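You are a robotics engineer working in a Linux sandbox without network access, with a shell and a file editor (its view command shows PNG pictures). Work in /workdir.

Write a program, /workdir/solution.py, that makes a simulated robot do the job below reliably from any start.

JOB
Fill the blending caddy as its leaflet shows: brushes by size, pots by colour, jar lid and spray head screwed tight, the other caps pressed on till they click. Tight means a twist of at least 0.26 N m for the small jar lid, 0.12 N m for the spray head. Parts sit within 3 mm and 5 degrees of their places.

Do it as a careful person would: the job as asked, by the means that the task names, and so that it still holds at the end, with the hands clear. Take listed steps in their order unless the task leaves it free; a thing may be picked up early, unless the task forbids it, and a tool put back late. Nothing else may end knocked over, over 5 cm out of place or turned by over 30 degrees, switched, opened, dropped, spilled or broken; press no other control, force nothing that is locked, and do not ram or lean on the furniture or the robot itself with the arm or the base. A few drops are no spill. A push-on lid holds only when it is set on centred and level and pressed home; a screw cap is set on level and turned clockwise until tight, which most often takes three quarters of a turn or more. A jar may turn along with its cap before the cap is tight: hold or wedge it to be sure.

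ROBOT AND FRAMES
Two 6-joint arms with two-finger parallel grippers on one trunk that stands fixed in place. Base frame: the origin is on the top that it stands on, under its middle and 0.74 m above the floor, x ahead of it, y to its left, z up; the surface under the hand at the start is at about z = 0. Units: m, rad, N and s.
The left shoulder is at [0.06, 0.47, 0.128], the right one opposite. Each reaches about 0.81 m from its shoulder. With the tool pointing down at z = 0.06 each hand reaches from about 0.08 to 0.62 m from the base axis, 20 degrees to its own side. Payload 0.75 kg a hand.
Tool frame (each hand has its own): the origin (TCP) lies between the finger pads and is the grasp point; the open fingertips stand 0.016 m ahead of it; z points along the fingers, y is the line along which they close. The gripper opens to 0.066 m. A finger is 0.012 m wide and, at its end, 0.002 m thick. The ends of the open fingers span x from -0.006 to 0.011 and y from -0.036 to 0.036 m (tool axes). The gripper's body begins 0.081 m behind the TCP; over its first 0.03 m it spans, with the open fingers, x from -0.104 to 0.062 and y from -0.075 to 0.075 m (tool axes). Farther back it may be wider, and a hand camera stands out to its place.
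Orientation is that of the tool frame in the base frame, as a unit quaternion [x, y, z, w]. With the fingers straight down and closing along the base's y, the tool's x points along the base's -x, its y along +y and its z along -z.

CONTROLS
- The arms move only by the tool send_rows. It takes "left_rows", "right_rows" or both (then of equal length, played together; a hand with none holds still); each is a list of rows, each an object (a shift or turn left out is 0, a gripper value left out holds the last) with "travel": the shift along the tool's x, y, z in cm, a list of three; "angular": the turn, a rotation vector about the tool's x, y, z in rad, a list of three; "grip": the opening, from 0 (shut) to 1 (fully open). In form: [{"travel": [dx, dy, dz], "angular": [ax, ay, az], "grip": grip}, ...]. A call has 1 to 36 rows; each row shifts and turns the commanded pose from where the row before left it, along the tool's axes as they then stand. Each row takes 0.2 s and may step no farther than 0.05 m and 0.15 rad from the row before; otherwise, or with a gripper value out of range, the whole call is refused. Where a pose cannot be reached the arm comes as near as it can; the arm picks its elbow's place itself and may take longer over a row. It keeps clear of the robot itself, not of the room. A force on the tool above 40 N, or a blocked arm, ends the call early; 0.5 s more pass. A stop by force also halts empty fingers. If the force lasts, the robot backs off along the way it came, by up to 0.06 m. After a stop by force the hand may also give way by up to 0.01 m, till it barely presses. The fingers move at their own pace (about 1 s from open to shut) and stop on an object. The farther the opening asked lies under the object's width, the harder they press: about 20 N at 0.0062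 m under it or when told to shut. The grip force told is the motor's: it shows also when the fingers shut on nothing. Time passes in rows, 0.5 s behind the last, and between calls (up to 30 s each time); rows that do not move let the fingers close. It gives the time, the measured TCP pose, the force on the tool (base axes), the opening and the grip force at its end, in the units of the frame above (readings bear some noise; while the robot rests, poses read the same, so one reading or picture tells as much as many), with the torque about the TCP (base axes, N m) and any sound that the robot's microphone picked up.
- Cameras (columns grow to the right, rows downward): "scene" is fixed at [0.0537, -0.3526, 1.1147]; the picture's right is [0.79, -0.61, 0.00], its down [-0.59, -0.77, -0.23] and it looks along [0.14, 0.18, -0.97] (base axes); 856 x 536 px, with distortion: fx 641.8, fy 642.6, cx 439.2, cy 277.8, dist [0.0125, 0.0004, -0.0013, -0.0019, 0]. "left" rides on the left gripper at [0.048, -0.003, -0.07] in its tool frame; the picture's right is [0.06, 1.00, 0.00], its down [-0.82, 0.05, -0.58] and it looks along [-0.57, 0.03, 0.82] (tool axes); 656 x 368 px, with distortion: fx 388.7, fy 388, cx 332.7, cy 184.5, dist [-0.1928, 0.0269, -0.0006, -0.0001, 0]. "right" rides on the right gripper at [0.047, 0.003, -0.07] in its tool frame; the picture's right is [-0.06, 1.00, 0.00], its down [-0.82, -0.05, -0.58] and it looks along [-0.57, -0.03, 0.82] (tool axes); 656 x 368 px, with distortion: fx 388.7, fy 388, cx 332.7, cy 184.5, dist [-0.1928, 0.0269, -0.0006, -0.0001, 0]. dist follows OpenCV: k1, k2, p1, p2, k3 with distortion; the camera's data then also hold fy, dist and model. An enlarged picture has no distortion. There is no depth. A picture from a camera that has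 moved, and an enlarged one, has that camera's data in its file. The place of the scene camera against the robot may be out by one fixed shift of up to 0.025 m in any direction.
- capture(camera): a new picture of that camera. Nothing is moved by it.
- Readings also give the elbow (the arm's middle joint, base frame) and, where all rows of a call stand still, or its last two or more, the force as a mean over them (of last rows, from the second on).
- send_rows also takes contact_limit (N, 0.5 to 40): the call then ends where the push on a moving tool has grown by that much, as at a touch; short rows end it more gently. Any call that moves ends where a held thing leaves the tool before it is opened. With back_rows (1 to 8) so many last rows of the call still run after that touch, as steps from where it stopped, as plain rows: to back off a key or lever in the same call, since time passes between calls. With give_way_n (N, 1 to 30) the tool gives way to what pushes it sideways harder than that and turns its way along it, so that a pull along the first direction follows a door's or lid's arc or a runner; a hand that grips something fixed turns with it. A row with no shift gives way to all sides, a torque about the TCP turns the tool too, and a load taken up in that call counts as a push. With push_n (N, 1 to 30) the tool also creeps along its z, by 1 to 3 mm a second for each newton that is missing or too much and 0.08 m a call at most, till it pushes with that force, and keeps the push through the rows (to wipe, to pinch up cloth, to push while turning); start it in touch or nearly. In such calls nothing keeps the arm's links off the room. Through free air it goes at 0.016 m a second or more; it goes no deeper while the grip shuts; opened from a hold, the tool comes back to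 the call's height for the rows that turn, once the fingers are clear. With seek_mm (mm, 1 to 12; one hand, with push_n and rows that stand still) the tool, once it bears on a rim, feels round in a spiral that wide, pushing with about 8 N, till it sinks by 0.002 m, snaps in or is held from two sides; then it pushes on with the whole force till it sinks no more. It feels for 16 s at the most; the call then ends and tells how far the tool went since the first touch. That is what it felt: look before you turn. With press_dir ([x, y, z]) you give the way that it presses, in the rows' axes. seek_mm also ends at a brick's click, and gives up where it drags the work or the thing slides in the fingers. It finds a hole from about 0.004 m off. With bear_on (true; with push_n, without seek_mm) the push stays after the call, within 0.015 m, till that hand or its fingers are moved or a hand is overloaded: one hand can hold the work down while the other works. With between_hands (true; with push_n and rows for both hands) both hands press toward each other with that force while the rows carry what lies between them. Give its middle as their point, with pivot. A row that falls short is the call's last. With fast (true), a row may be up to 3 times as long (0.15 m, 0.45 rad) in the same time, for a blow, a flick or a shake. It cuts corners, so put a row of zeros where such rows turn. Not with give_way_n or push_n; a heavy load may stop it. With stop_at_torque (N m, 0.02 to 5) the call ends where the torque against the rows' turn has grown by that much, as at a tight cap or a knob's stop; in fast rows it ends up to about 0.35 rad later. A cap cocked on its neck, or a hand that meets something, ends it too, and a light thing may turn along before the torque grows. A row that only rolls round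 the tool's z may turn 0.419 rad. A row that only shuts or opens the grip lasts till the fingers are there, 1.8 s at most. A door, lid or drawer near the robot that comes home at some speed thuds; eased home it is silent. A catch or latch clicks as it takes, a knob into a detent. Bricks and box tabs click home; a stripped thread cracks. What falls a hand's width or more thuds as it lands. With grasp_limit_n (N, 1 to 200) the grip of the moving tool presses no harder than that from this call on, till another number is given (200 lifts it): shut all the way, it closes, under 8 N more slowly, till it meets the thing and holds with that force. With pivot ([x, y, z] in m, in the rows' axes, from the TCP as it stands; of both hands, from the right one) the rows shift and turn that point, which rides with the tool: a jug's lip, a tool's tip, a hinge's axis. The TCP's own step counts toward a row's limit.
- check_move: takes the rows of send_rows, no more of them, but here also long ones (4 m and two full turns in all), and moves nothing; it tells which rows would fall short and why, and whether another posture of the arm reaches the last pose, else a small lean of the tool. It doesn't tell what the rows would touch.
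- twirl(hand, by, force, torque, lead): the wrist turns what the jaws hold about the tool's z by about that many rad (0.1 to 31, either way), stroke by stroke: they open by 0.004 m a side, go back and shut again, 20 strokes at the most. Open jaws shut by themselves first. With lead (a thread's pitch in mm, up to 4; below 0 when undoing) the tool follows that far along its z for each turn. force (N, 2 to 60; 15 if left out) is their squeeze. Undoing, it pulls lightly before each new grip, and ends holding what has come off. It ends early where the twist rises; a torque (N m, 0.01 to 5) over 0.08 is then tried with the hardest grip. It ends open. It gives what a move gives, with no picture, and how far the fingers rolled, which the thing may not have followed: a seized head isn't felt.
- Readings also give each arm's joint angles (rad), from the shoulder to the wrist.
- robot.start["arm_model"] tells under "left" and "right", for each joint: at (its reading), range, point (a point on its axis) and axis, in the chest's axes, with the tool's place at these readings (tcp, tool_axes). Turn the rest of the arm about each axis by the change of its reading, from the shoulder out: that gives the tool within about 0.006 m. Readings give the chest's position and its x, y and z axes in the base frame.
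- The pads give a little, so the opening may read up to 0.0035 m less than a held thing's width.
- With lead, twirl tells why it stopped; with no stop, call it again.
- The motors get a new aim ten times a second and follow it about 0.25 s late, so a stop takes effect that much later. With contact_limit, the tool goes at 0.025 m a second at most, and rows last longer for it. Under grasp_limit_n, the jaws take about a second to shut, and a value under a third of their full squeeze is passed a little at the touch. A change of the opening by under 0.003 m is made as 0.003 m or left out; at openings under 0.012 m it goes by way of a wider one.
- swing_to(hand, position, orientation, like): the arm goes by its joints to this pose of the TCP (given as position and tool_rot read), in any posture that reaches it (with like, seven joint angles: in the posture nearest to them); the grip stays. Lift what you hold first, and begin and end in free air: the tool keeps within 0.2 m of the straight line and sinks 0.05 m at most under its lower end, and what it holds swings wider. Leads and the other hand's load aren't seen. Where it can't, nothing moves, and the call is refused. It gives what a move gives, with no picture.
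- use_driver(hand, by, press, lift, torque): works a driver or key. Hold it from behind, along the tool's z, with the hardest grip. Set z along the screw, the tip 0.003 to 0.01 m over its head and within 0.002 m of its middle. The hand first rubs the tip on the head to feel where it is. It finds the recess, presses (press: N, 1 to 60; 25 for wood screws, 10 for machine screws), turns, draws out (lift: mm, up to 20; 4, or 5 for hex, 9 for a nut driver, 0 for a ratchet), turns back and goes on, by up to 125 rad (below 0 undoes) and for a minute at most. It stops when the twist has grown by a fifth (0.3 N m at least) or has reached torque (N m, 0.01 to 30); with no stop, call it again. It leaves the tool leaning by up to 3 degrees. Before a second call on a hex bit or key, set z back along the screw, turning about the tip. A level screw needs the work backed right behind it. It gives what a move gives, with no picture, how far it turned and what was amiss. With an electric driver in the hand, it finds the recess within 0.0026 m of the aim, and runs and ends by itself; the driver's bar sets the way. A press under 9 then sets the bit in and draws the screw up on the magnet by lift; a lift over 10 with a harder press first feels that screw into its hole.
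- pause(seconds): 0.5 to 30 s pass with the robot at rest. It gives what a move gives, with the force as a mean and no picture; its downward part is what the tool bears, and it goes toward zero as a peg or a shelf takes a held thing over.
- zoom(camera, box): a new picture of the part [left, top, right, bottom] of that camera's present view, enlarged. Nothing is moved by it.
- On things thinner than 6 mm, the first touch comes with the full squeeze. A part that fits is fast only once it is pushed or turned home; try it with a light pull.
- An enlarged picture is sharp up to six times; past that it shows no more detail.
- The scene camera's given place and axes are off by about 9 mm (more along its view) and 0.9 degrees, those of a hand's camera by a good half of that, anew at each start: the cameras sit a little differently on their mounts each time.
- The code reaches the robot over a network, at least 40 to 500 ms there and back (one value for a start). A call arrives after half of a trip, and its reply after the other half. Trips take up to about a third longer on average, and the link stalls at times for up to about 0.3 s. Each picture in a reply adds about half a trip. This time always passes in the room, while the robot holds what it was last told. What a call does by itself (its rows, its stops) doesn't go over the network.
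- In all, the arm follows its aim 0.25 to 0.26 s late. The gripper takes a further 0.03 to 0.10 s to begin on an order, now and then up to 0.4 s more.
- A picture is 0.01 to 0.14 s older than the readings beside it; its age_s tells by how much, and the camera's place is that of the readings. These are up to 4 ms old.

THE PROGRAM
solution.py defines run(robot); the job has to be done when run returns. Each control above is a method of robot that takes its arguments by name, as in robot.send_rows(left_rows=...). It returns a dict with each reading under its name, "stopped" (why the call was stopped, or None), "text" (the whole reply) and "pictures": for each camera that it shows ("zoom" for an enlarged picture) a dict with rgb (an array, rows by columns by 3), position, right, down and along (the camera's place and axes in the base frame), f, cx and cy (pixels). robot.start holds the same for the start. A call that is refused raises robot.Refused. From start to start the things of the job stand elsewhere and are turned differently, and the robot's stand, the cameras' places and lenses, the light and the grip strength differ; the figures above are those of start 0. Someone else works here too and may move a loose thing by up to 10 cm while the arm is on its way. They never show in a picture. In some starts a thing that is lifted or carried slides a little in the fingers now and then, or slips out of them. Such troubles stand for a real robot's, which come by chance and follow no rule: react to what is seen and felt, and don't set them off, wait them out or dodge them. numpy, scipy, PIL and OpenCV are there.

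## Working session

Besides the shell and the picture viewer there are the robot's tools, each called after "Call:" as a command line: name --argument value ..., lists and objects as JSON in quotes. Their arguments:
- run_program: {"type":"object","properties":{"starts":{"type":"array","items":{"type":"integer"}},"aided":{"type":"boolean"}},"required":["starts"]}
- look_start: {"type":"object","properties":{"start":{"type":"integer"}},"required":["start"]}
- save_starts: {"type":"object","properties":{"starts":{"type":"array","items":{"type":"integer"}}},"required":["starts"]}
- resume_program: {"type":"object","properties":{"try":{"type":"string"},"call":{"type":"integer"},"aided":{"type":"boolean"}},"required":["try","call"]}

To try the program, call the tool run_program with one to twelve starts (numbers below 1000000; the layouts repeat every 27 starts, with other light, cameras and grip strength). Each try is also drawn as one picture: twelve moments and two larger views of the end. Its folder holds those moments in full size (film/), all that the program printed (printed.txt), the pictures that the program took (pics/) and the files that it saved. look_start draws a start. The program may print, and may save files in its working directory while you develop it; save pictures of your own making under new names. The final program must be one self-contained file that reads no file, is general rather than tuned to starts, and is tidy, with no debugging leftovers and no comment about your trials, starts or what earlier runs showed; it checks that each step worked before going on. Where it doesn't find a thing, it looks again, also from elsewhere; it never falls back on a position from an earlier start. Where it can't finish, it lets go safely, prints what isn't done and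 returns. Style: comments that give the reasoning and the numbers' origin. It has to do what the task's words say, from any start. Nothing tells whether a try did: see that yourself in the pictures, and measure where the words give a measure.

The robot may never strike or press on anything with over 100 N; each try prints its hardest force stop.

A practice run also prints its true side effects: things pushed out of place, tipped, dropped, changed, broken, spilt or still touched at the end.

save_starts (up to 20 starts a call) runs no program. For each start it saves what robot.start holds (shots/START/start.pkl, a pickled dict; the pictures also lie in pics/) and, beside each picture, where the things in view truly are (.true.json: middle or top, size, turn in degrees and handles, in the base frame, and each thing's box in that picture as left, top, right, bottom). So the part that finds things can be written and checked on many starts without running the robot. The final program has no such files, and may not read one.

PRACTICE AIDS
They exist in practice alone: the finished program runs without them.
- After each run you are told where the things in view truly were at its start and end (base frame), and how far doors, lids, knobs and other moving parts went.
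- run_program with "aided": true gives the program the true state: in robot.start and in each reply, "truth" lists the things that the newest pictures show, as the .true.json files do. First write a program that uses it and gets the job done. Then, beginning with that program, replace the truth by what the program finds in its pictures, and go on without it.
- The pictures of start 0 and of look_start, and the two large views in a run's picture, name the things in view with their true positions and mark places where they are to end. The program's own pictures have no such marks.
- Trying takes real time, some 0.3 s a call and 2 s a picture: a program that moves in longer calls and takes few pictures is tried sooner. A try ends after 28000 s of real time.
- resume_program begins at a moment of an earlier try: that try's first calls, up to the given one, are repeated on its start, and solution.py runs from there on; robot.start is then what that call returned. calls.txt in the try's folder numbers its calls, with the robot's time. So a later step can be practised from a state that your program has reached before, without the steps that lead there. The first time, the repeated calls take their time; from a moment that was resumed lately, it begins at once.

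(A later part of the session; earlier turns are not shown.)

Call:
run_program --starts '[197,211,212,213,214,191,206,210,300,301,302,303]' --aided true

```text
start 197: the program ran to its end; ended at 365 s after 144 calls; force stops 0; side effects: none; picture: runs/067_start197/film.png
truly, at the start (base frame, m): blending caddy middle [0.295, -0.27, 0.045], turned -90.0 degrees; white paint pot middle [0.275, -0.071, 0.022], turned -47.0 degrees; teal paint pot middle [0.076, -0.084, 0.022], turned -55.0 degrees; blue paint pot middle [0.159, -0.061, 0.022], turned 132.0 degrees; purple paint pot middle [0.297, 0.0, 0.022], turned -96.0 degrees; small mist bottle middle [0.522, -0.255, 0.037], turned -86.0 degrees; small retarder jar middle [0.534, 0.107, 0.031], turned -168.0 degrees; rinse cup middle [0.648, -0.087, 0.033], turned -111.0 degrees; brush bridge middle [0.361, -0.45, 0.005], turned -1.0 degrees; white blending brush middle [0.366, -0.606, 0.018], turned 90.0 degrees; green blending brush middle [0.367, -0.503, 0.019], turned 90.0 degrees; blue blending brush middle [0.368, -0.713, 0.02], turned 90.0 degrees; red blending brush middle [0.371, -0.556, 0.021], turned 90.0 degrees; black blending brush middle [0.374, -0.66, 0.021], turned 90.0 degrees; white pot lid middle [0.176, 0.046, 0.006], turned -106.0 degrees; teal pot lid middle [0.355, -0.08, 0.006], turned -90.0 degrees
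truly, at the end (base frame, m): blending caddy middle [0.295, -0.27, 0.045], turned -90.0 degrees; white paint pot middle [0.275, -0.071, 0.022], turned -47.0 degrees; teal paint pot middle [0.076, -0.084, 0.022], turned -55.0 degrees; blue paint pot middle [0.159, -0.061, 0.022], turned 132.0 degrees; purple paint pot middle [0.297, 0.0, 0.022], turned -96.0 degrees; small mist bottle middle [0.522, -0.255, 0.037], turned -86.0 degrees; small retarder jar middle [0.534, 0.107, 0.031], turned -168.0 degrees; rinse cup middle [0.648, -0.087, 0.033], turned -111.0 degrees; brush bridge middle [0.361, -0.45, 0.005], turned -1.0 degrees; white blending brush middle [0.366, -0.606, 0.018], turned 90.0 degrees; green blending brush middle [0.367, -0.503, 0.019], turned 90.0 degrees; blue blending brush middle [0.368, -0.713, 0.02], turned 90.0 degrees; red blending brush middle [0.371, -0.556, 0.021], turned 90.0 degrees; black blending brush middle [0.374, -0.66, 0.021], turned 90.0 degrees; white pot lid middle [0.176, 0.046, 0.006], turned -106.0 degrees; teal pot lid middle [0.355, -0.08, 0.006], turned -90.0 degrees
^^^^^^^^^^^^^^^
  File "solution.py", line 3068, in _
    if RESUME is None or STAGE: f(w)
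                                ~^^^
  File "solution.py", line 2687, in prepare
    self.take_stock()
    ~~~~~~~~~~~~~~~^^
  File "solution.py", line 2921, in <lambda>
    f = getattr(cls, name); setattr(cls, name, lambda self, *a, **k: g(f, self, *a, **k))
                                                                     ~^^^^^^^^^^^^^^^^^^
  File "solution.py", line 3060, in _
    if RESUME is None: f(w); say('stocked', [p.name for p in w.parts.values() if p.lost], round(w.wall, 3), [l[:2, 3].round(3).tolist() for l in w.leaflets]); save(w)
                                                                                                                                                               ~~~~^^^
  File "solution.py", line 3052, in save
    dump(f'w{G.robot.calls}.pkl', w); w.views, w.sightings, w.random = keep
    ~~~~^^^^^^^^^^^^^^^^^^^^^^^^^^^^
  File "solution.py", line 2881, in dump
    pickle.dump(freeze(o), open(name, 'wb'))
    ~~~~~~~~~~~^^^^^^^^^^^^^^^^^^^^^^^^^^^^^
_pickle.PicklingError: Can't pickle <class '<run_path>.Trouble'>: import of module '<run_path>' failed

whi 431.2/91/-0 | gre 290.2/91/-0 | blu 458.1/92/-0 | red 252.1/92/-0 | bla 300.2/92/-0
[c144 p68 sim 364 real 537 wait 261] cpu 88

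start 211: the program ran to its end; ended at 289 s after 96 calls; force stops 0; side effects: none; picture: runs/067_start211/film.png
truly, at the start (base frame, m): blending caddy middle [0.295, -0.17, 0.045], turned -90.0 degrees; white paint pot middle [0.22, 0.024, 0.022], turned 86.0 degrees; teal paint pot middle [0.206, 0.113, 0.022], turned -13.0 degrees; blue paint pot middle [0.062, -0.111, 0.022], turned -15.0 degrees; purple paint pot middle [0.283, 0.079, 0.022], turned 100.0 degrees; small mist bottle middle [0.575, -0.035, 0.037], turned 126.0 degrees; small retarder jar middle [0.377, 0.174, 0.031], turned -64.0 degrees; rinse cup middle [0.604, -0.126, 0.033], turned -11.0 degrees; brush bridge middle [0.348, -0.355, 0.005], turned 3.0 degrees; white blending brush middle [0.317, -0.521, 0.018], turned 88.0 degrees; green blending brush middle [0.323, -0.418, 0.019], turned 88.0 degrees; blue blending brush middle [0.316, -0.628, 0.02], turned 88.0 degrees; red blending brush middle [0.325, -0.471, 0.021], turned 88.0 degrees; black blending brush middle [0.323, -0.575, 0.021], turned 88.0 degrees; white pot lid middle [0.282, 0.187, 0.006], turned -88.0 degrees; teal pot lid middle [0.464, -0.003, 0.006], turned -104.0 degrees
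truly, at the end (base frame, m): blending caddy middle [0.295, -0.17, 0.045], turned -90.0 degrees; white paint pot middle [0.22, 0.024, 0.022], turned 86.0 degrees; teal paint pot middle [0.206, 0.113, 0.022], turned -13.0 degrees; blue paint pot middle [0.062, -0.111, 0.022], turned -15.0 degrees; purple paint pot middle [0.283, 0.079, 0.022], turned 100.0 degrees; small mist bottle middle [0.575, -0.035, 0.037], turned 126.0 degrees; small retarder jar middle [0.377, 0.174, 0.031], turned -64.0 degrees; rinse cup middle [0.604, -0.126, 0.033], turned -11.0 degrees; brush bridge middle [0.348, -0.355, 0.005], turned 3.0 degrees; white blending brush middle [0.317, -0.521, 0.018], turned 88.0 degrees; green blending brush middle [0.323, -0.418, 0.019], turned 88.0 degrees; blue blending brush middle [0.316, -0.628, 0.02], turned 88.0 degrees; red blending brush middle [0.325, -0.471, 0.021], turned 88.0 degrees; black blending brush middle [0.323, -0.575, 0.021], turned 88.0 degrees; white pot lid middle [0.282, 0.187, 0.006], turned -88.0 degrees; teal pot lid middle [0.464, -0.003, 0.006], turned -104.0 degrees
^^^^^^^^^^^^^^^
  File "solution.py", line 3068, in _
    if RESUME is None or STAGE: f(w)
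                                ~^^^
  File "solution.py", line 2687, in prepare
    self.take_stock()
    ~~~~~~~~~~~~~~~^^
  File "solution.py", line 2921, in <lambda>
    f = getattr(cls, name); setattr(cls, name, lambda self, *a, **k: g(f, self, *a, **k))
                                                                     ~^^^^^^^^^^^^^^^^^^
  File "solution.py", line 3060, in _
    if RESUME is None: f(w); say('stocked', [p.name for p in w.parts.values() if p.lost], round(w.wall, 3), [l[:2, 3].round(3).tolist() for l in w.leaflets]); save(w)
                                                                                                                                                               ~~~~^^^
  File "solution.py", line 3052, in save
    dump(f'w{G.robot.calls}.pkl', w); w.views, w.sightings, w.random = keep
    ~~~~^^^^^^^^^^^^^^^^^^^^^^^^^^^^
  File "solution.py", line 2881, in dump
    pickle.dump(freeze(o), open(name, 'wb'))
    ~~~~~~~~~~~^^^^^^^^^^^^^^^^^^^^^^^^^^^^^
_pickle.PicklingError: Can't pickle <class '<run_path>.Trouble'>: import of module '<run_path>' failed

whi 449.3/91/-2 | gre 308.7/91/-2 | blu 476.2/92/-2 | red 270.9/92/-2 | bla 318.7/92/-2
[c96 p44 sim 288 real 416 wait 205] cpu 56

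start 212: the program ran to its end; ended at 242 s after 96 calls; force stops 0; side effects: none; picture: runs/067_start212/film.png
truly, at the start (base frame, m): blending caddy middle [0.295, -0.27, 0.045], turned -90.0 degrees; white paint pot middle [0.227, -0.086, 0.022], turned -96.0 degrees; teal paint pot middle [0.175, -0.014, 0.022], turned -127.0 degrees; blue paint pot middle [0.056, -0.123, 0.022], turned -136.0 degrees; purple paint pot middle [0.288, -0.005, 0.022], turned -91.0 degrees; small mist bottle middle [0.541, -0.104, 0.037], turned -96.0 degrees; small retarder jar middle [0.39, 0.087, 0.031], turned -105.0 degrees; rinse cup middle [0.552, -0.241, 0.033], turned 151.0 degrees; brush bridge middle [0.334, -0.469, 0.005], turned 0.0 degrees; white blending brush middle [0.316, -0.628, 0.018], turned 91.0 degrees; green blending brush middle [0.315, -0.525, 0.019], turned 91.0 degrees; blue blending brush middle [0.321, -0.735, 0.02], turned 91.0 degrees; red blending brush middle [0.32, -0.578, 0.021], turned 91.0 degrees; black blending brush middle [0.325, -0.682, 0.021], turned 91.0 degrees; white pot lid middle [0.304, 0.089, 0.006], turned -86.0 degrees; teal pot lid middle [0.375, -0.085, 0.006], turned -97.0 degrees
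truly, at the end (base frame, m): blending caddy middle [0.295, -0.27, 0.045], turned -90.0 degrees; white paint pot middle [0.227, -0.086, 0.022], turned -96.0 degrees; teal paint pot middle [0.175, -0.014, 0.022], turned -127.0 degrees; blue paint pot middle [0.056, -0.123, 0.022], turned -136.0 degrees; purple paint pot middle [0.288, -0.005, 0.022], turned -91.0 degrees; small mist bottle middle [0.541, -0.104, 0.037], turned -96.0 degrees; small retarder jar middle [0.39, 0.087, 0.031], turned -105.0 degrees; rinse cup middle [0.552, -0.241, 0.033], turned 151.0 degrees; brush bridge middle [0.334, -0.469, 0.005], turned 0.0 degrees; white blending brush middle [0.316, -0.628, 0.018], turned 91.0 degrees; green blending brush middle [0.315, -0.525, 0.019], turned 91.0 degrees; blue blending brush middle [0.321, -0.735, 0.02], turned 91.0 degrees; red blending brush middle [0.32, -0.578, 0.021], turned 91.0 degrees; black blending brush middle [0.325, -0.682, 0.021], turned 91.0 degrees; white pot lid middle [0.304, 0.089, 0.006], turned -86.0 degrees; teal pot lid middle [0.375, -0.085, 0.006], turned -97.0 degrees
^^^^^^^^^^^^^^^
  File "solution.py", line 3068, in _
    if RESUME is None or STAGE: f(w)
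                                ~^^^
  File "solution.py", line 2687, in prepare
    self.take_stock()
    ~~~~~~~~~~~~~~~^^
  File "solution.py", line 2921, in <lambda>
    f = getattr(cls, name); setattr(cls, name, lambda self, *a, **k: g(f, self, *a, **k))
                                                                     ~^^^^^^^^^^^^^^^^^^
  File "solution.py", line 3060, in _
    if RESUME is None: f(w); say('stocked', [p.name for p in w.parts.values() if p.lost], round(w.wall, 3), [l[:2, 3].round(3).tolist() for l in w.leaflets]); save(w)
                                                                                                                                                               ~~~~^^^
  File "solution.py", line 3052, in save
    dump(f'w{G.robot.calls}.pkl', w); w.views, w.sightings, w.random = keep
    ~~~~^^^^^^^^^^^^^^^^^^^^^^^^^^^^
  File "solution.py", line 2881, in dump
    pickle.dump(freeze(o), open(name, 'wb'))
    ~~~~~~~~~~~^^^^^^^^^^^^^^^^^^^^^^^^^^^^^
_pickle.PicklingError: Can't pickle <class '<run_path>.Trouble'>: import of module '<run_path>' failed

whi 455.9/91/1 | gre 316.5/91/1 | blu 482.1/92/1 | red 278.1/92/1 | bla 324.7/92/1
[c96 p44 sim 242 real 404 wait 183] cpu 53

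start 213: the program ran to its end; ended at 236 s after 95 calls; force stops 0; side effects: none; picture: runs/067_start213/film.png
truly, at the start (base frame, m): blending caddy middle [0.272, -0.17, 0.045], turned 93.0 degrees; white paint pot middle [0.294, 0.021, 0.022], turned -82.0 degrees; teal paint pot middle [0.089, 0.033, 0.022], turned -95.0 degrees; blue paint pot middle [0.07, -0.065, 0.022], turned 121.0 degrees; purple paint pot middle [0.185, 0.034, 0.022], turned -89.0 degrees; small mist bottle middle [0.496, 0.242, 0.037], turned 2.0 degrees; small retarder jar middle [0.435, 0.138, 0.031], turned -71.0 degrees; rinse cup middle [0.61, 0.015, 0.033], turned 90.0 degrees; brush bridge middle [0.334, -0.356, 0.005], turned 0.0 degrees; white blending brush middle [0.349, -0.52, 0.018], turned 87.0 degrees; green blending brush middle [0.357, -0.418, 0.019], turned 87.0 degrees; blue blending brush middle [0.346, -0.627, 0.02], turned 87.0 degrees; red blending brush middle [0.358, -0.471, 0.021], turned 87.0 degrees; black blending brush middle [0.355, -0.575, 0.021], turned 87.0 degrees; white pot lid middle [0.323, 0.19, 0.006], turned -65.0 degrees; teal pot lid middle [0.419, 0.003, 0.006], turned -106.0 degrees
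truly, at the end (base frame, m): blending caddy middle [0.272, -0.17, 0.045], turned 93.0 degrees; white paint pot middle [0.294, 0.021, 0.022], turned -82.0 degrees; teal paint pot middle [0.089, 0.033, 0.022], turned -95.0 degrees; blue paint pot middle [0.07, -0.065, 0.022], turned 121.0 degrees; purple paint pot middle [0.185, 0.034, 0.022], turned -89.0 degrees; small mist bottle middle [0.496, 0.242, 0.037], turned 2.0 degrees; small retarder jar middle [0.435, 0.138, 0.031], turned -71.0 degrees; rinse cup middle [0.61, 0.015, 0.033], turned 90.0 degrees; brush bridge middle [0.334, -0.356, 0.005], turned 0.0 degrees; white blending brush middle [0.349, -0.52, 0.018], turned 87.0 degrees; green blending brush middle [0.357, -0.418, 0.019], turned 87.0 degrees; blue blending brush middle [0.346, -0.627, 0.02], turned 87.0 degrees; red blending brush middle [0.358, -0.471, 0.021], turned 87.0 degrees; black blending brush middle [0.355, -0.575, 0.021], turned 87.0 degrees; white pot lid middle [0.323, 0.19, 0.006], turned -65.0 degrees; teal pot lid middle [0.419, 0.003, 0.006], turned -106.0 degrees
^^^^^^^^^^^^^^^
  File "solution.py", line 3068, in _
    if RESUME is None or STAGE: f(w)
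                                ~^^^
  File "solution.py", line 2687, in prepare
    self.take_stock()
    ~~~~~~~~~~~~~~~^^
  File "solution.py", line 2921, in <lambda>
    f = getattr(cls, name); setattr(cls, name, lambda self, *a, **k: g(f, self, *a, **k))
                                                                     ~^^^^^^^^^^^^^^^^^^
  File "solution.py", line 3060, in _
    if RESUME is None: f(w); say('stocked', [p.name for p in w.parts.values() if p.lost], round(w.wall, 3), [l[:2, 3].round(3).tolist() for l in w.leaflets]); save(w)
                                                                                                                                                               ~~~~^^^
  File "solution.py", line 3052, in save
    dump(f'w{G.robot.calls}.pkl', w); w.views, w.sightings, w.random = keep
    ~~~~^^^^^^^^^^^^^^^^^^^^^^^^^^^^
  File "solution.py", line 2881, in dump
    pickle.dump(freeze(o), open(name, 'wb'))
    ~~~~~~~~~~~^^^^^^^^^^^^^^^^^^^^^^^^^^^^^
_pickle.PicklingError: Can't pickle <class '<run_path>.Trouble'>: import of module '<run_path>' failed

whi 290.2/91/-6 | gre 243.6/91/-6 | blu 461.9/92/-6 | red 368.4/92/-6 | bla 516.8/92/-6
[c95 p44 sim 236 real 424 wait 182] cpu 57

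start 214: the program ran to its end; ended at 269 s after 96 calls; force stops 0; side effects: none; picture: runs/067_start214/film.png
truly, at the start (base frame, m): blending caddy middle [0.295, -0.12, 0.045], turned -90.0 degrees; white paint pot middle [0.14, -0.031, 0.022], turned 23.0 degrees; teal paint pot middle [0.056, 0.089, 0.022], turned 160.0 degrees; blue paint pot middle [0.141, 0.085, 0.022], turned -98.0 degrees; purple paint pot middle [0.221, 0.108, 0.022], turned 170.0 degrees; small mist bottle middle [0.559, 0.152, 0.037], turned -12.0 degrees; small retarder jar middle [0.352, 0.212, 0.031], turned -75.0 degrees; rinse cup middle [0.537, 0.28, 0.033], turned -119.0 degrees; brush bridge middle [0.345, -0.308, 0.005], turned 1.0 degrees; white blending brush middle [0.292, -0.468, 0.018], turned 83.0 degrees; green blending brush middle [0.306, -0.366, 0.019], turned 83.0 degrees; blue blending brush middle [0.282, -0.574, 0.02], turned 83.0 degrees; red blending brush middle [0.304, -0.419, 0.021], turned 83.0 degrees; black blending brush middle [0.294, -0.522, 0.021], turned 83.0 degrees; white pot lid middle [0.257, 0.183, 0.006], turned 51.0 degrees; teal pot lid middle [0.314, 0.074, 0.006], turned 161.0 degrees
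truly, at the end (base frame, m): blending caddy middle [0.295, -0.12, 0.045], turned -90.0 degrees; white paint pot middle [0.14, -0.031, 0.022], turned 23.0 degrees; teal paint pot middle [0.056, 0.089, 0.022], turned 160.0 degrees; blue paint pot middle [0.141, 0.085, 0.022], turned -98.0 degrees; purple paint pot middle [0.221, 0.108, 0.022], turned 170.0 degrees; small mist bottle middle [0.559, 0.152, 0.037], turned -12.0 degrees; small retarder jar middle [0.352, 0.212, 0.031], turned -75.0 degrees; rinse cup middle [0.537, 0.28, 0.033], turned -119.0 degrees; brush bridge middle [0.345, -0.308, 0.005], turned 1.0 degrees; white blending brush middle [0.292, -0.468, 0.018], turned 83.0 degrees; green blending brush middle [0.306, -0.366, 0.019], turned 83.0 degrees; blue blending brush middle [0.282, -0.574, 0.02], turned 83.0 degrees; red blending brush middle [0.304, -0.419, 0.021], turned 83.0 degrees; black blending brush middle [0.294, -0.522, 0.021], turned 83.0 degrees; white pot lid middle [0.257, 0.183, 0.006], turned 51.0 degrees; teal pot lid middle [0.314, 0.074, 0.006], turned 161.0 degrees
^^^^^^^^^^^^^^^
  File "solution.py", line 3068, in _
    if RESUME is None or STAGE: f(w)
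                                ~^^^
  File "solution.py", line 2687, in prepare
    self.take_stock()
    ~~~~~~~~~~~~~~~^^
  File "solution.py", line 2921, in <lambda>
    f = getattr(cls, name); setattr(cls, name, lambda self, *a, **k: g(f, self, *a, **k))
                                                                     ~^^^^^^^^^^^^^^^^^^
  File "solution.py", line 3060, in _
    if RESUME is None: f(w); say('stocked', [p.name for p in w.parts.values() if p.lost], round(w.wall, 3), [l[:2, 3].round(3).tolist() for l in w.leaflets]); save(w)
                                                                                                                                                               ~~~~^^^
  File "solution.py", line 3052, in save
    dump(f'w{G.robot.calls}.pkl', w); w.views, w.sightings, w.random = keep
    ~~~~^^^^^^^^^^^^^^^^^^^^^^^^^^^^
  File "solution.py", line 2881, in dump
    pickle.dump(freeze(o), open(name, 'wb'))
    ~~~~~~~~~~~^^^^^^^^^^^^^^^^^^^^^^^^^^^^^
_pickle.PicklingError: Can't pickle <class '<run_path>.Trouble'>: import of module '<run_path>' failed

whi 449.9/91/-7 | gre 309.8/91/-7 | blu 477.3/92/-7 | red 273.2/92/-7 | bla 321.3/92/-7
[c96 p44 sim 267 real 415 wait 195] cpu 57

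start 191: the program ran to its end; ended at 257 s after 95 calls; force stops 0; side effects: none; picture: runs/067_start191/film.png
truly, at the start (base frame, m): blending caddy middle [0.295, -0.12, 0.045], turned -90.0 degrees; white paint pot middle [0.278, 0.084, 0.022], turned -91.0 degrees; teal paint pot middle [0.107, 0.133, 0.022], turned -99.0 degrees; blue paint pot middle [0.193, 0.101, 0.022], turned 59.0 degrees; purple paint pot middle [0.284, 0.147, 0.022], turned -96.0 degrees; small mist bottle middle [0.516, 0.252, 0.037], turned 174.0 degrees; small retarder jar middle [0.425, 0.217, 0.031], turned -115.0 degrees; rinse cup middle [0.096, -0.084, 0.033], turned -145.0 degrees; brush bridge middle [0.328, -0.305, 0.005], turned -1.0 degrees; white blending brush middle [0.367, -0.462, 0.018], turned 93.0 degrees; green blending brush middle [0.364, -0.36, 0.019], turned 93.0 degrees; blue blending brush middle [0.376, -0.569, 0.02], turned 93.0 degrees; red blending brush middle [0.371, -0.412, 0.021], turned 93.0 degrees; black blending brush middle [0.379, -0.516, 0.021], turned 93.0 degrees; white pot lid middle [0.333, 0.248, 0.006], turned -109.0 degrees; teal pot lid middle [0.376, 0.068, 0.006], turned -98.0 degrees
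truly, at the end (base frame, m): blending caddy middle [0.295, -0.12, 0.045], turned -90.0 degrees; white paint pot middle [0.278, 0.084, 0.022], turned -91.0 degrees; teal paint pot middle [0.107, 0.133, 0.022], turned -99.0 degrees; blue paint pot middle [0.193, 0.101, 0.022], turned 59.0 degrees; purple paint pot middle [0.284, 0.147, 0.022], turned -96.0 degrees; small mist bottle middle [0.516, 0.252, 0.037], turned 174.0 degrees; small retarder jar middle [0.425, 0.217, 0.031], turned -115.0 degrees; rinse cup middle [0.096, -0.084, 0.033], turned -145.0 degrees; brush bridge middle [0.328, -0.305, 0.005], turned -1.0 degrees; white blending brush middle [0.367, -0.462, 0.018], turned 93.0 degrees; green blending brush middle [0.364, -0.36, 0.019], turned 93.0 degrees; blue blending brush middle [0.376, -0.569, 0.02], turned 93.0 degrees; red blending brush middle [0.371, -0.412, 0.021], turned 93.0 degrees; black blending brush middle [0.379, -0.516, 0.021], turned 93.0 degrees; white pot lid middle [0.333, 0.248, 0.006], turned -109.0 degrees; teal pot lid middle [0.376, 0.068, 0.006], turned -98.0 degrees
^^^^^^^^^^^^^^^
  File "solution.py", line 3068, in _
    if RESUME is None or STAGE: f(w)
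                                ~^^^
  File "solution.py", line 2687, in prepare
    self.take_stock()
    ~~~~~~~~~~~~~~~^^
  File "solution.py", line 2921, in <lambda>
    f = getattr(cls, name); setattr(cls, name, lambda self, *a, **k: g(f, self, *a, **k))
                                                                     ~^^^^^^^^^^^^^^^^^^
  File "solution.py", line 3060, in _
    if RESUME is None: f(w); say('stocked', [p.name for p in w.parts.values() if p.lost], round(w.wall, 3), [l[:2, 3].round(3).tolist() for l in w.leaflets]); save(w)
                                                                                                                                                               ~~~~^^^
  File "solution.py", line 3052, in save
    dump(f'w{G.robot.calls}.pkl', w); w.views, w.sightings, w.random = keep
    ~~~~^^^^^^^^^^^^^^^^^^^^^^^^^^^^
  File "solution.py", line 2881, in dump
    pickle.dump(freeze(o), open(name, 'wb'))
    ~~~~~~~~~~~^^^^^^^^^^^^^^^^^^^^^^^^^^^^^
_pickle.PicklingError: Can't pickle <class '<run_path>.Trouble'>: import of module '<run_path>' failed

whi 436.9/91/3 | gre 297.0/91/3 | blu 464.0/92/3 | red 257.9/92/3 | bla 306.1/92/3
[c95 p44 sim 256 real 430 wait 191] cpu 57

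start 206: the program ran to its end; ended at 343 s after 141 calls; force stops 0; side effects: none; picture: runs/067_start206/film.png
truly, at the start (base frame, m): blending caddy middle [0.304, -0.175, 0.045], turned -89.0 degrees; white paint pot middle [0.269, 0.031, 0.022], turned -96.0 degrees; teal paint pot middle [0.115, 0.078, 0.022], turned -104.0 degrees; blue paint pot middle [0.205, 0.038, 0.022], turned -81.0 degrees; purple paint pot middle [0.258, 0.105, 0.022], turned -85.0 degrees; small mist bottle middle [0.137, 0.231, 0.037], turned 115.0 degrees; small retarder jar middle [0.459, 0.168, 0.031], turned -65.0 degrees; rinse cup middle [0.087, -0.06, 0.033], turned -7.0 degrees; brush bridge middle [0.345, -0.355, 0.005], turned 0.0 degrees; white blending brush middle [0.319, -0.523, 0.018], turned 99.0 degrees; green blending brush middle [0.304, -0.421, 0.019], turned 99.0 degrees; blue blending brush middle [0.339, -0.628, 0.02], turned 99.0 degrees; red blending brush middle [0.317, -0.473, 0.021], turned 99.0 degrees; black blending brush middle [0.336, -0.575, 0.021], turned 99.0 degrees; white pot lid middle [0.343, 0.196, 0.006], turned -106.0 degrees; teal pot lid middle [0.357, 0.02, 0.006], turned -90.0 degrees
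truly, at the end (base frame, m): blending caddy middle [0.276, -0.164, 0.045], turned -90.0 degrees; white paint pot middle [0.269, 0.031, 0.022], turned -96.0 degrees; teal paint pot middle [0.115, 0.078, 0.022], turned -104.0 degrees; blue paint pot middle [0.205, 0.038, 0.022], turned -81.0 degrees; purple paint pot middle [0.258, 0.105, 0.022], turned -85.0 degrees; small mist bottle middle [0.137, 0.231, 0.037], turned 115.0 degrees; small retarder jar middle [0.459, 0.168, 0.031], turned -65.0 degrees; rinse cup middle [0.087, -0.06, 0.033], turned -7.0 degrees; brush bridge middle [0.345, -0.355, 0.005], turned 0.0 degrees; white blending brush middle [0.319, -0.523, 0.018], turned 99.0 degrees; green blending brush middle [0.304, -0.421, 0.019], turned 99.0 degrees; blue blending brush middle [0.339, -0.628, 0.02], turned 99.0 degrees; red blending brush middle [0.317, -0.473, 0.021], turned 99.0 degrees; black blending brush middle [0.336, -0.575, 0.021], turned 99.0 degrees; white pot lid middle [0.343, 0.196, 0.006], turned -106.0 degrees; teal pot lid middle [0.357, 0.02, 0.006], turned -90.0 degrees
^^^^^^^^^^^^^^^
  File "solution.py", line 3068, in _
    if RESUME is None or STAGE: f(w)
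                                ~^^^
  File "solution.py", line 2687, in prepare
    self.take_stock()
    ~~~~~~~~~~~~~~~^^
  File "solution.py", line 2921, in <lambda>
    f = getattr(cls, name); setattr(cls, name, lambda self, *a, **k: g(f, self, *a, **k))
                                                                     ~^^^^^^^^^^^^^^^^^^
  File "solution.py", line 3060, in _
    if RESUME is None: f(w); say('stocked', [p.name for p in w.parts.values() if p.lost], round(w.wall, 3), [l[:2, 3].round(3).tolist() for l in w.leaflets]); save(w)
                                                                                                                                                               ~~~~^^^
  File "solution.py", line 3052, in save
    dump(f'w{G.robot.calls}.pkl', w); w.views, w.sightings, w.random = keep
    ~~~~^^^^^^^^^^^^^^^^^^^^^^^^^^^^
  File "solution.py", line 2881, in dump
    pickle.dump(freeze(o), open(name, 'wb'))
    ~~~~~~~~~~~^^^^^^^^^^^^^^^^^^^^^^^^^^^^^
_pickle.PicklingError: Can't pickle <class '<run_path>.Trouble'>: import of module '<run_path>' failed

whi 456.0/91/8 | gre 318.3/91/8 | blu 480.1/92/8 | red 278.1/92/8 | bla 322.4/92/8
[c141 p67 sim 313 real 521 wait 251] cpu 86

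start 210: the program ran to its end; ended at 252 s after 93 calls; force stops 0; side effects: none; picture: runs/067_start210/film.png
truly, at the start (base frame, m): blending caddy middle [0.283, -0.17, 0.045], turned -85.0 degrees; white paint pot middle [0.274, 0.032, 0.022], turned -87.0 degrees; teal paint pot middle [0.097, -0.002, 0.022], turned -152.0 degrees; blue paint pot middle [0.17, 0.043, 0.022], turned -98.0 degrees; purple paint pot middle [0.218, 0.111, 0.022], turned -111.0 degrees; small mist bottle middle [0.457, 0.25, 0.037], turned 134.0 degrees; small retarder jar middle [0.369, 0.197, 0.031], turned 179.0 degrees; rinse cup middle [0.593, 0.099, 0.033], turned 2.0 degrees; brush bridge middle [0.345, -0.355, 0.005], turned 0.0 degrees; white blending brush middle [0.341, -0.511, 0.018], turned 94.0 degrees; green blending brush middle [0.335, -0.409, 0.019], turned 94.0 degrees; blue blending brush middle [0.351, -0.618, 0.02], turned 94.0 degrees; red blending brush middle [0.343, -0.461, 0.021], turned 94.0 degrees; black blending brush middle [0.353, -0.565, 0.021], turned 94.0 degrees; white pot lid middle [0.294, 0.159, 0.006], turned -76.0 degrees; teal pot lid middle [0.355, 0.032, 0.006], turned -94.0 degrees
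truly, at the end (base frame, m): blending caddy middle [0.283, -0.17, 0.045], turned -85.0 degrees; white paint pot middle [0.274, 0.032, 0.022], turned -87.0 degrees; teal paint pot middle [0.097, -0.002, 0.022], turned -152.0 degrees; blue paint pot middle [0.17, 0.043, 0.022], turned -98.0 degrees; purple paint pot middle [0.218, 0.111, 0.022], turned -111.0 degrees; small mist bottle middle [0.457, 0.25, 0.037], turned 134.0 degrees; small retarder jar middle [0.369, 0.197, 0.031], turned 179.0 degrees; rinse cup middle [0.593, 0.099, 0.033], turned 2.0 degrees; brush bridge middle [0.345, -0.355, 0.005], turned 0.0 degrees; white blending brush middle [0.341, -0.511, 0.018], turned 94.0 degrees; green blending brush middle [0.335, -0.409, 0.019], turned 94.0 degrees; blue blending brush middle [0.351, -0.618, 0.02], turned 94.0 degrees; red blending brush middle [0.343, -0.461, 0.021], turned 94.0 degrees; black blending brush middle [0.353, -0.565, 0.021], turned 94.0 degrees; white pot lid middle [0.294, 0.159, 0.006], turned -76.0 degrees; teal pot lid middle [0.355, 0.032, 0.006], turned -94.0 degrees
^^^^^^^^^^^^^^^
  File "solution.py", line 3068, in _
    if RESUME is None or STAGE: f(w)
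                                ~^^^
  File "solution.py", line 2687, in prepare
    self.take_stock()
    ~~~~~~~~~~~~~~~^^
  File "solution.py", line 2921, in <lambda>
    f = getattr(cls, name); setattr(cls, name, lambda self, *a, **k: g(f, self, *a, **k))
                                                                     ~^^^^^^^^^^^^^^^^^^
  File "solution.py", line 3060, in _
    if RESUME is None: f(w); say('stocked', [p.name for p in w.parts.values() if p.lost], round(w.wall, 3), [l[:2, 3].round(3).tolist() for l in w.leaflets]); save(w)
                                                                                                                                                               ~~~~^^^
  File "solution.py", line 3052, in save
    dump(f'w{G.robot.calls}.pkl', w); w.views, w.sightings, w.random = keep
    ~~~~^^^^^^^^^^^^^^^^^^^^^^^^^^^^
  File "solution.py", line 2881, in dump
    pickle.dump(freeze(o), open(name, 'wb'))
    ~~~~~~~~~~~^^^^^^^^^^^^^^^^^^^^^^^^^^^^^
_pickle.PicklingError: Can't pickle <class '<run_path>.Trouble'>: import of module '<run_path>' failed

whi 443.0/91/-2 | gre 303.6/91/-2 | blu 470.4/92/-2 | red 265.2/92/-2 | bla 313.2/92/-2
[c93 p44 sim 250 real 406 wait 187] cpu 54

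start 300: the program ran to its end; ended at 241 s after 95 calls; force stops 0; side effects: none; picture: runs/067_start300/film.png
truly, at the start (base frame, m): blending caddy middle [0.256, -0.122, 0.045], turned -94.0 degrees; white paint pot middle [0.191, 0.068, 0.022], turned -170.0 degrees; teal paint pot middle [0.157, 0.129, 0.022], turned 7.0 degrees; blue paint pot middle [0.051, -0.102, 0.022], turned -154.0 degrees; purple paint pot middle [0.134, 0.069, 0.022], turned -87.0 degrees; small mist bottle middle [0.55, 0.081, 0.037], turned -28.0 degrees; small retarder jar middle [0.385, 0.235, 0.031], turned 24.0 degrees; rinse cup middle [0.521, -0.058, 0.033], turned -119.0 degrees; brush bridge middle [0.259, -0.313, 0.005], turned 0.0 degrees; white blending brush middle [0.32, -0.469, 0.018], turned 89.0 degrees; green blending brush middle [0.324, -0.366, 0.019], turned 89.0 degrees; blue blending brush middle [0.32, -0.576, 0.02], turned 89.0 degrees; red blending brush middle [0.327, -0.419, 0.021], turned 89.0 degrees; black blending brush middle [0.327, -0.523, 0.021], turned 89.0 degrees; white pot lid middle [0.214, 0.229, 0.006], turned -88.0 degrees; teal pot lid middle [0.36, 0.076, 0.006], turned -94.0 degrees
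truly, at the end (base frame, m): blending caddy middle [0.256, -0.122, 0.045], turned -94.0 degrees; white paint pot middle [0.191, 0.068, 0.022], turned -170.0 degrees; teal paint pot middle [0.157, 0.129, 0.022], turned 7.0 degrees; blue paint pot middle [0.051, -0.102, 0.022], turned -154.0 degrees; purple paint pot middle [0.134, 0.069, 0.022], turned -87.0 degrees; small mist bottle middle [0.55, 0.081, 0.037], turned -28.0 degrees; small retarder jar middle [0.385, 0.235, 0.031], turned 24.0 degrees; rinse cup middle [0.521, -0.058, 0.033], turned -119.0 degrees; brush bridge middle [0.259, -0.313, 0.005], turned 0.0 degrees; white blending brush middle [0.32, -0.469, 0.018], turned 89.0 degrees; green blending brush middle [0.324, -0.366, 0.019], turned 89.0 degrees; blue blending brush middle [0.32, -0.576, 0.02], turned 89.0 degrees; red blending brush middle [0.327, -0.419, 0.021], turned 89.0 degrees; black blending brush middle [0.327, -0.523, 0.021], turned 89.0 degrees; white pot lid middle [0.214, 0.229, 0.006], turned -88.0 degrees; teal pot lid middle [0.36, 0.076, 0.006], turned -94.0 degrees
^^^^^^^^^^^^^^^
  File "solution.py", line 3068, in _
    if RESUME is None or STAGE: f(w)
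                                ~^^^
  File "solution.py", line 2687, in prepare
    self.take_stock()
    ~~~~~~~~~~~~~~~^^
  File "solution.py", line 2921, in <lambda>
    f = getattr(cls, name); setattr(cls, name, lambda self, *a, **k: g(f, self, *a, **k))
                                                                     ~^^^^^^^^^^^^^^^^^^
  File "solution.py", line 3060, in _
    if RESUME is None: f(w); say('stocked', [p.name for p in w.parts.values() if p.lost], round(w.wall, 3), [l[:2, 3].round(3).tolist() for l in w.leaflets]); save(w)
                                                                                                                                                               ~~~~^^^
  File "solution.py", line 3052, in save
    dump(f'w{G.robot.calls}.pkl', w); w.views, w.sightings, w.random = keep
    ~~~~^^^^^^^^^^^^^^^^^^^^^^^^^^^^
  File "solution.py", line 2881, in dump
    pickle.dump(freeze(o), open(name, 'wb'))
    ~~~~~~~~~~~^^^^^^^^^^^^^^^^^^^^^^^^^^^^^
_pickle.PicklingError: Can't pickle <class '<run_path>.Trouble'>: import of module '<run_path>' failed

whi 437.6/91/2 | gre 296.5/91/2 | blu 464.6/92/2 | red 258.5/92/2 | bla 306.6/92/2
[c95 p44 sim 241 real 434 wait 197] cpu 57

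start 301: the program ran to its end; ended at 237 s after 95 calls; force stops 0; side effects: none; picture: runs/067_start301/film.png
truly, at the start (base frame, m): blending caddy middle [0.301, -0.172, 0.045], turned -89.0 degrees; white paint pot middle [0.272, 0.036, 0.022], turned -86.0 degrees; teal paint pot middle [0.095, 0.094, 0.022], turned -169.0 degrees; blue paint pot middle [0.21, 0.059, 0.022], turned -109.0 degrees; purple paint pot middle [0.292, 0.094, 0.022], turned -87.0 degrees; small mist bottle middle [0.151, -0.031, 0.037], turned -20.0 degrees; small retarder jar middle [0.336, 0.168, 0.031], turned -159.0 degrees; rinse cup middle [0.502, 0.069, 0.033], turned 18.0 degrees; brush bridge middle [0.345, -0.355, 0.005], turned 0.0 degrees; white blending brush middle [0.31, -0.514, 0.018], turned 88.0 degrees; green blending brush middle [0.314, -0.411, 0.019], turned 88.0 degrees; blue blending brush middle [0.309, -0.621, 0.02], turned 88.0 degrees; red blending brush middle [0.317, -0.464, 0.021], turned 88.0 degrees; black blending brush middle [0.317, -0.568, 0.021], turned 88.0 degrees; white pot lid middle [0.246, 0.175, 0.006], turned 147.0 degrees; teal pot lid middle [0.405, 0.024, 0.006], turned -66.0 degrees
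truly, at the end (base frame, m): blending caddy middle [0.301, -0.172, 0.045], turned -89.0 degrees; white paint pot middle [0.272, 0.036, 0.022], turned -86.0 degrees; teal paint pot middle [0.095, 0.094, 0.022], turned -169.0 degrees; blue paint pot middle [0.21, 0.059, 0.022], turned -109.0 degrees; purple paint pot middle [0.292, 0.094, 0.022], turned -87.0 degrees; small mist bottle middle [0.151, -0.031, 0.037], turned -20.0 degrees; small retarder jar middle [0.336, 0.168, 0.031], turned -159.0 degrees; rinse cup middle [0.502, 0.069, 0.033], turned 18.0 degrees; brush bridge middle [0.345, -0.355, 0.005], turned 0.0 degrees; white blending brush middle [0.31, -0.514, 0.018], turned 88.0 degrees; green blending brush middle [0.314, -0.411, 0.019], turned 88.0 degrees; blue blending brush middle [0.309, -0.621, 0.02], turned 88.0 degrees; red blending brush middle [0.317, -0.464, 0.021], turned 88.0 degrees; black blending brush middle [0.317, -0.568, 0.021], turned 88.0 degrees; white pot lid middle [0.246, 0.175, 0.006], turned 147.0 degrees; teal pot lid middle [0.405, 0.024, 0.006], turned -66.0 degrees
^^^^^^^^^^^^^^^
  File "solution.py", line 3068, in _
    if RESUME is None or STAGE: f(w)
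                                ~^^^
  File "solution.py", line 2687, in prepare
    self.take_stock()
    ~~~~~~~~~~~~~~~^^
  File "solution.py", line 2921, in <lambda>
    f = getattr(cls, name); setattr(cls, name, lambda self, *a, **k: g(f, self, *a, **k))
                                                                     ~^^^^^^^^^^^^^^^^^^
  File "solution.py", line 3060, in _
    if RESUME is None: f(w); say('stocked', [p.name for p in w.parts.values() if p.lost], round(w.wall, 3), [l[:2, 3].round(3).tolist() for l in w.leaflets]); save(w)
                                                                                                                                                               ~~~~^^^
  File "solution.py", line 3052, in save
    dump(f'w{G.robot.calls}.pkl', w); w.views, w.sightings, w.random = keep
    ~~~~^^^^^^^^^^^^^^^^^^^^^^^^^^^^
  File "solution.py", line 2881, in dump
    pickle.dump(freeze(o), open(name, 'wb'))
    ~~~~~~~~~~~^^^^^^^^^^^^^^^^^^^^^^^^^^^^^
_pickle.PicklingError: Can't pickle <class '<run_path>.Trouble'>: import of module '<run_path>' failed

whi 443.2/91/-3 | gre 303.7/91/-3 | blu 470.3/92/-3 | red 266.4/92/-3 | bla 313.6/92/-3
[c95 p44 sim 237 real 411 wait 187] cpu 57

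start 302: the program ran to its end; ended at 261 s after 96 calls; force stops 0; side effects: none; picture: runs/067_start302/film.png
truly, at the start (base frame, m): blending caddy middle [0.256, -0.121, 0.045], turned -90.0 degrees; white paint pot middle [0.238, 0.065, 0.022], turned -88.0 degrees; teal paint pot middle [0.054, 0.092, 0.022], turned -108.0 degrees; blue paint pot middle [0.139, 0.099, 0.022], turned 142.0 degrees; purple paint pot middle [0.221, 0.148, 0.022], turned -106.0 degrees; small mist bottle middle [0.008, 0.245, 0.037], turned -82.0 degrees; small retarder jar middle [0.341, 0.26, 0.031], turned -179.0 degrees; rinse cup middle [0.306, 0.18, 0.033], turned -4.0 degrees; brush bridge middle [0.278, -0.299, 0.005], turned 0.0 degrees; white blending brush middle [0.287, -0.461, 0.018], turned 92.0 degrees; green blending brush middle [0.284, -0.358, 0.019], turned 92.0 degrees; blue blending brush middle [0.294, -0.568, 0.02], turned 92.0 degrees; red blending brush middle [0.29, -0.411, 0.021], turned 92.0 degrees; black blending brush middle [0.297, -0.514, 0.021], turned 92.0 degrees; white pot lid middle [0.222, 0.233, 0.006], turned -89.0 degrees; teal pot lid middle [0.351, 0.087, 0.006], turned -89.0 degrees
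truly, at the end (base frame, m): blending caddy middle [0.256, -0.121, 0.045], turned -90.0 degrees; white paint pot middle [0.238, 0.065, 0.022], turned -88.0 degrees; teal paint pot middle [0.054, 0.092, 0.022], turned -108.0 degrees; blue paint pot middle [0.139, 0.099, 0.022], turned 142.0 degrees; purple paint pot middle [0.221, 0.148, 0.022], turned -106.0 degrees; small mist bottle middle [0.008, 0.245, 0.037], turned -82.0 degrees; small retarder jar middle [0.341, 0.26, 0.031], turned -179.0 degrees; rinse cup middle [0.306, 0.18, 0.033], turned -4.0 degrees; brush bridge middle [0.278, -0.299, 0.005], turned 0.0 degrees; white blending brush middle [0.287, -0.461, 0.018], turned 92.0 degrees; green blending brush middle [0.284, -0.358, 0.019], turned 92.0 degrees; blue blending brush middle [0.294, -0.568, 0.02], turned 92.0 degrees; red blending brush middle [0.29, -0.411, 0.021], turned 92.0 degrees; black blending brush middle [0.297, -0.514, 0.021], turned 92.0 degrees; white pot lid middle [0.222, 0.233, 0.006], turned -89.0 degrees; teal pot lid middle [0.351, 0.087, 0.006], turned -89.0 degrees
^^^^^^^^^^^^^^^
  File "solution.py", line 3068, in _
    if RESUME is None or STAGE: f(w)
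                                ~^^^
  File "solution.py", line 2687, in prepare
    self.take_stock()
    ~~~~~~~~~~~~~~~^^
  File "solution.py", line 2921, in <lambda>
    f = getattr(cls, name); setattr(cls, name, lambda self, *a, **k: g(f, self, *a, **k))
                                                                     ~^^^^^^^^^^^^^^^^^^
  File "solution.py", line 3060, in _
    if RESUME is None: f(w); say('stocked', [p.name for p in w.parts.values() if p.lost], round(w.wall, 3), [l[:2, 3].round(3).tolist() for l in w.leaflets]); save(w)
                                                                                                                                                               ~~~~^^^
  File "solution.py", line 3052, in save
    dump(f'w{G.robot.calls}.pkl', w); w.views, w.sightings, w.random = keep
    ~~~~^^^^^^^^^^^^^^^^^^^^^^^^^^^^
  File "solution.py", line 2881, in dump
    pickle.dump(freeze(o), open(name, 'wb'))
    ~~~~~~~~~~~^^^^^^^^^^^^^^^^^^^^^^^^^^^^^
_pickle.PicklingError: Can't pickle <class '<run_path>.Trouble'>: import of module '<run_path>' failed

whi 437.6/91/2 | gre 298.1/91/2 | blu 463.9/92/2 | red 259.7/92/2 | bla 305.4/92/2
[c96 p44 sim 260 real 408 wait 204] cpu 53

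start 303: the program ran to its end; ended at 256 s after 94 calls; force stops 0; side effects: none; picture: runs/067_start303/film.png
truly, at the start (base frame, m): blending caddy middle [0.295, -0.22, 0.045], turned -90.0 degrees; white paint pot middle [0.295, 0.049, 0.022], turned 167.0 degrees; teal paint pot middle [0.136, 0.025, 0.022], turned 13.0 degrees; blue paint pot middle [0.129, -0.078, 0.022], turned -3.0 degrees; purple paint pot middle [0.243, -0.012, 0.022], turned 101.0 degrees; small mist bottle middle [0.603, -0.058, 0.037], turned 23.0 degrees; small retarder jar middle [0.358, 0.109, 0.031], turned -89.0 degrees; rinse cup middle [0.467, 0.213, 0.033], turned 143.0 degrees; brush bridge middle [0.288, -0.407, 0.005], turned -1.0 degrees; white blending brush middle [0.37, -0.571, 0.018], turned 84.0 degrees; green blending brush middle [0.383, -0.468, 0.019], turned 84.0 degrees; blue blending brush middle [0.361, -0.677, 0.02], turned 84.0 degrees; red blending brush middle [0.382, -0.521, 0.021], turned 84.0 degrees; black blending brush middle [0.373, -0.625, 0.021], turned 84.0 degrees; white pot lid middle [0.264, 0.113, 0.006], turned 9.0 degrees; teal pot lid middle [0.354, -0.025, 0.006], turned -74.0 degrees
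truly, at the end (base frame, m): blending caddy middle [0.295, -0.22, 0.045], turned -90.0 degrees; white paint pot middle [0.295, 0.049, 0.022], turned 167.0 degrees; teal paint pot middle [0.136, 0.025, 0.022], turned 13.0 degrees; blue paint pot middle [0.129, -0.078, 0.022], turned -3.0 degrees; purple paint pot middle [0.243, -0.012, 0.022], turned 101.0 degrees; small mist bottle middle [0.603, -0.058, 0.037], turned 23.0 degrees; small retarder jar middle [0.358, 0.109, 0.031], turned -89.0 degrees; rinse cup middle [0.467, 0.213, 0.033], turned 143.0 degrees; brush bridge middle [0.288, -0.407, 0.005], turned -1.0 degrees; white blending brush middle [0.37, -0.571, 0.018], turned 84.0 degrees; green blending brush middle [0.383, -0.468, 0.019], turned 84.0 degrees; blue blending brush middle [0.361, -0.677, 0.02], turned 84.0 degrees; red blending brush middle [0.382, -0.521, 0.021], turned 84.0 degrees; black blending brush middle [0.373, -0.625, 0.021], turned 84.0 degrees; white pot lid middle [0.264, 0.113, 0.006], turned 9.0 degrees; teal pot lid middle [0.354, -0.025, 0.006], turned -74.0 degrees
^^^^^^^^^^^^^^^
  File "solution.py", line 3068, in _
    if RESUME is None or STAGE: f(w)
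                                ~^^^
  File "solution.py", line 2687, in prepare
    self.take_stock()
    ~~~~~~~~~~~~~~~^^
  File "solution.py", line 2921, in <lambda>
    f = getattr(cls, name); setattr(cls, name, lambda self, *a, **k: g(f, self, *a, **k))
                                                                     ~^^^^^^^^^^^^^^^^^^
  File "solution.py", line 3060, in _
    if RESUME is None: f(w); say('stocked', [p.name for p in w.parts.values() if p.lost], round(w.wall, 3), [l[:2, 3].round(3).tolist() for l in w.leaflets]); save(w)
                                                                                                                                                               ~~~~^^^
  File "solution.py", line 3052, in save
    dump(f'w{G.robot.calls}.pkl', w); w.views, w.sightings, w.random = keep
    ~~~~^^^^^^^^^^^^^^^^^^^^^^^^^^^^
  File "solution.py", line 2881, in dump
    pickle.dump(freeze(o), open(name, 'wb'))
    ~~~~~~~~~~~^^^^^^^^^^^^^^^^^^^^^^^^^^^^^
_pickle.PicklingError: Can't pickle <class '<run_path>.Trouble'>: import of module '<run_path>' failed

whi 446.0/91/-6 | gre 305.3/91/-6 | blu 472.1/92/-6 | red 267.3/92/-6 | bla 315.0/92/-6
[c94 p44 sim 255 real 406 wait 195] cpu 56
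```

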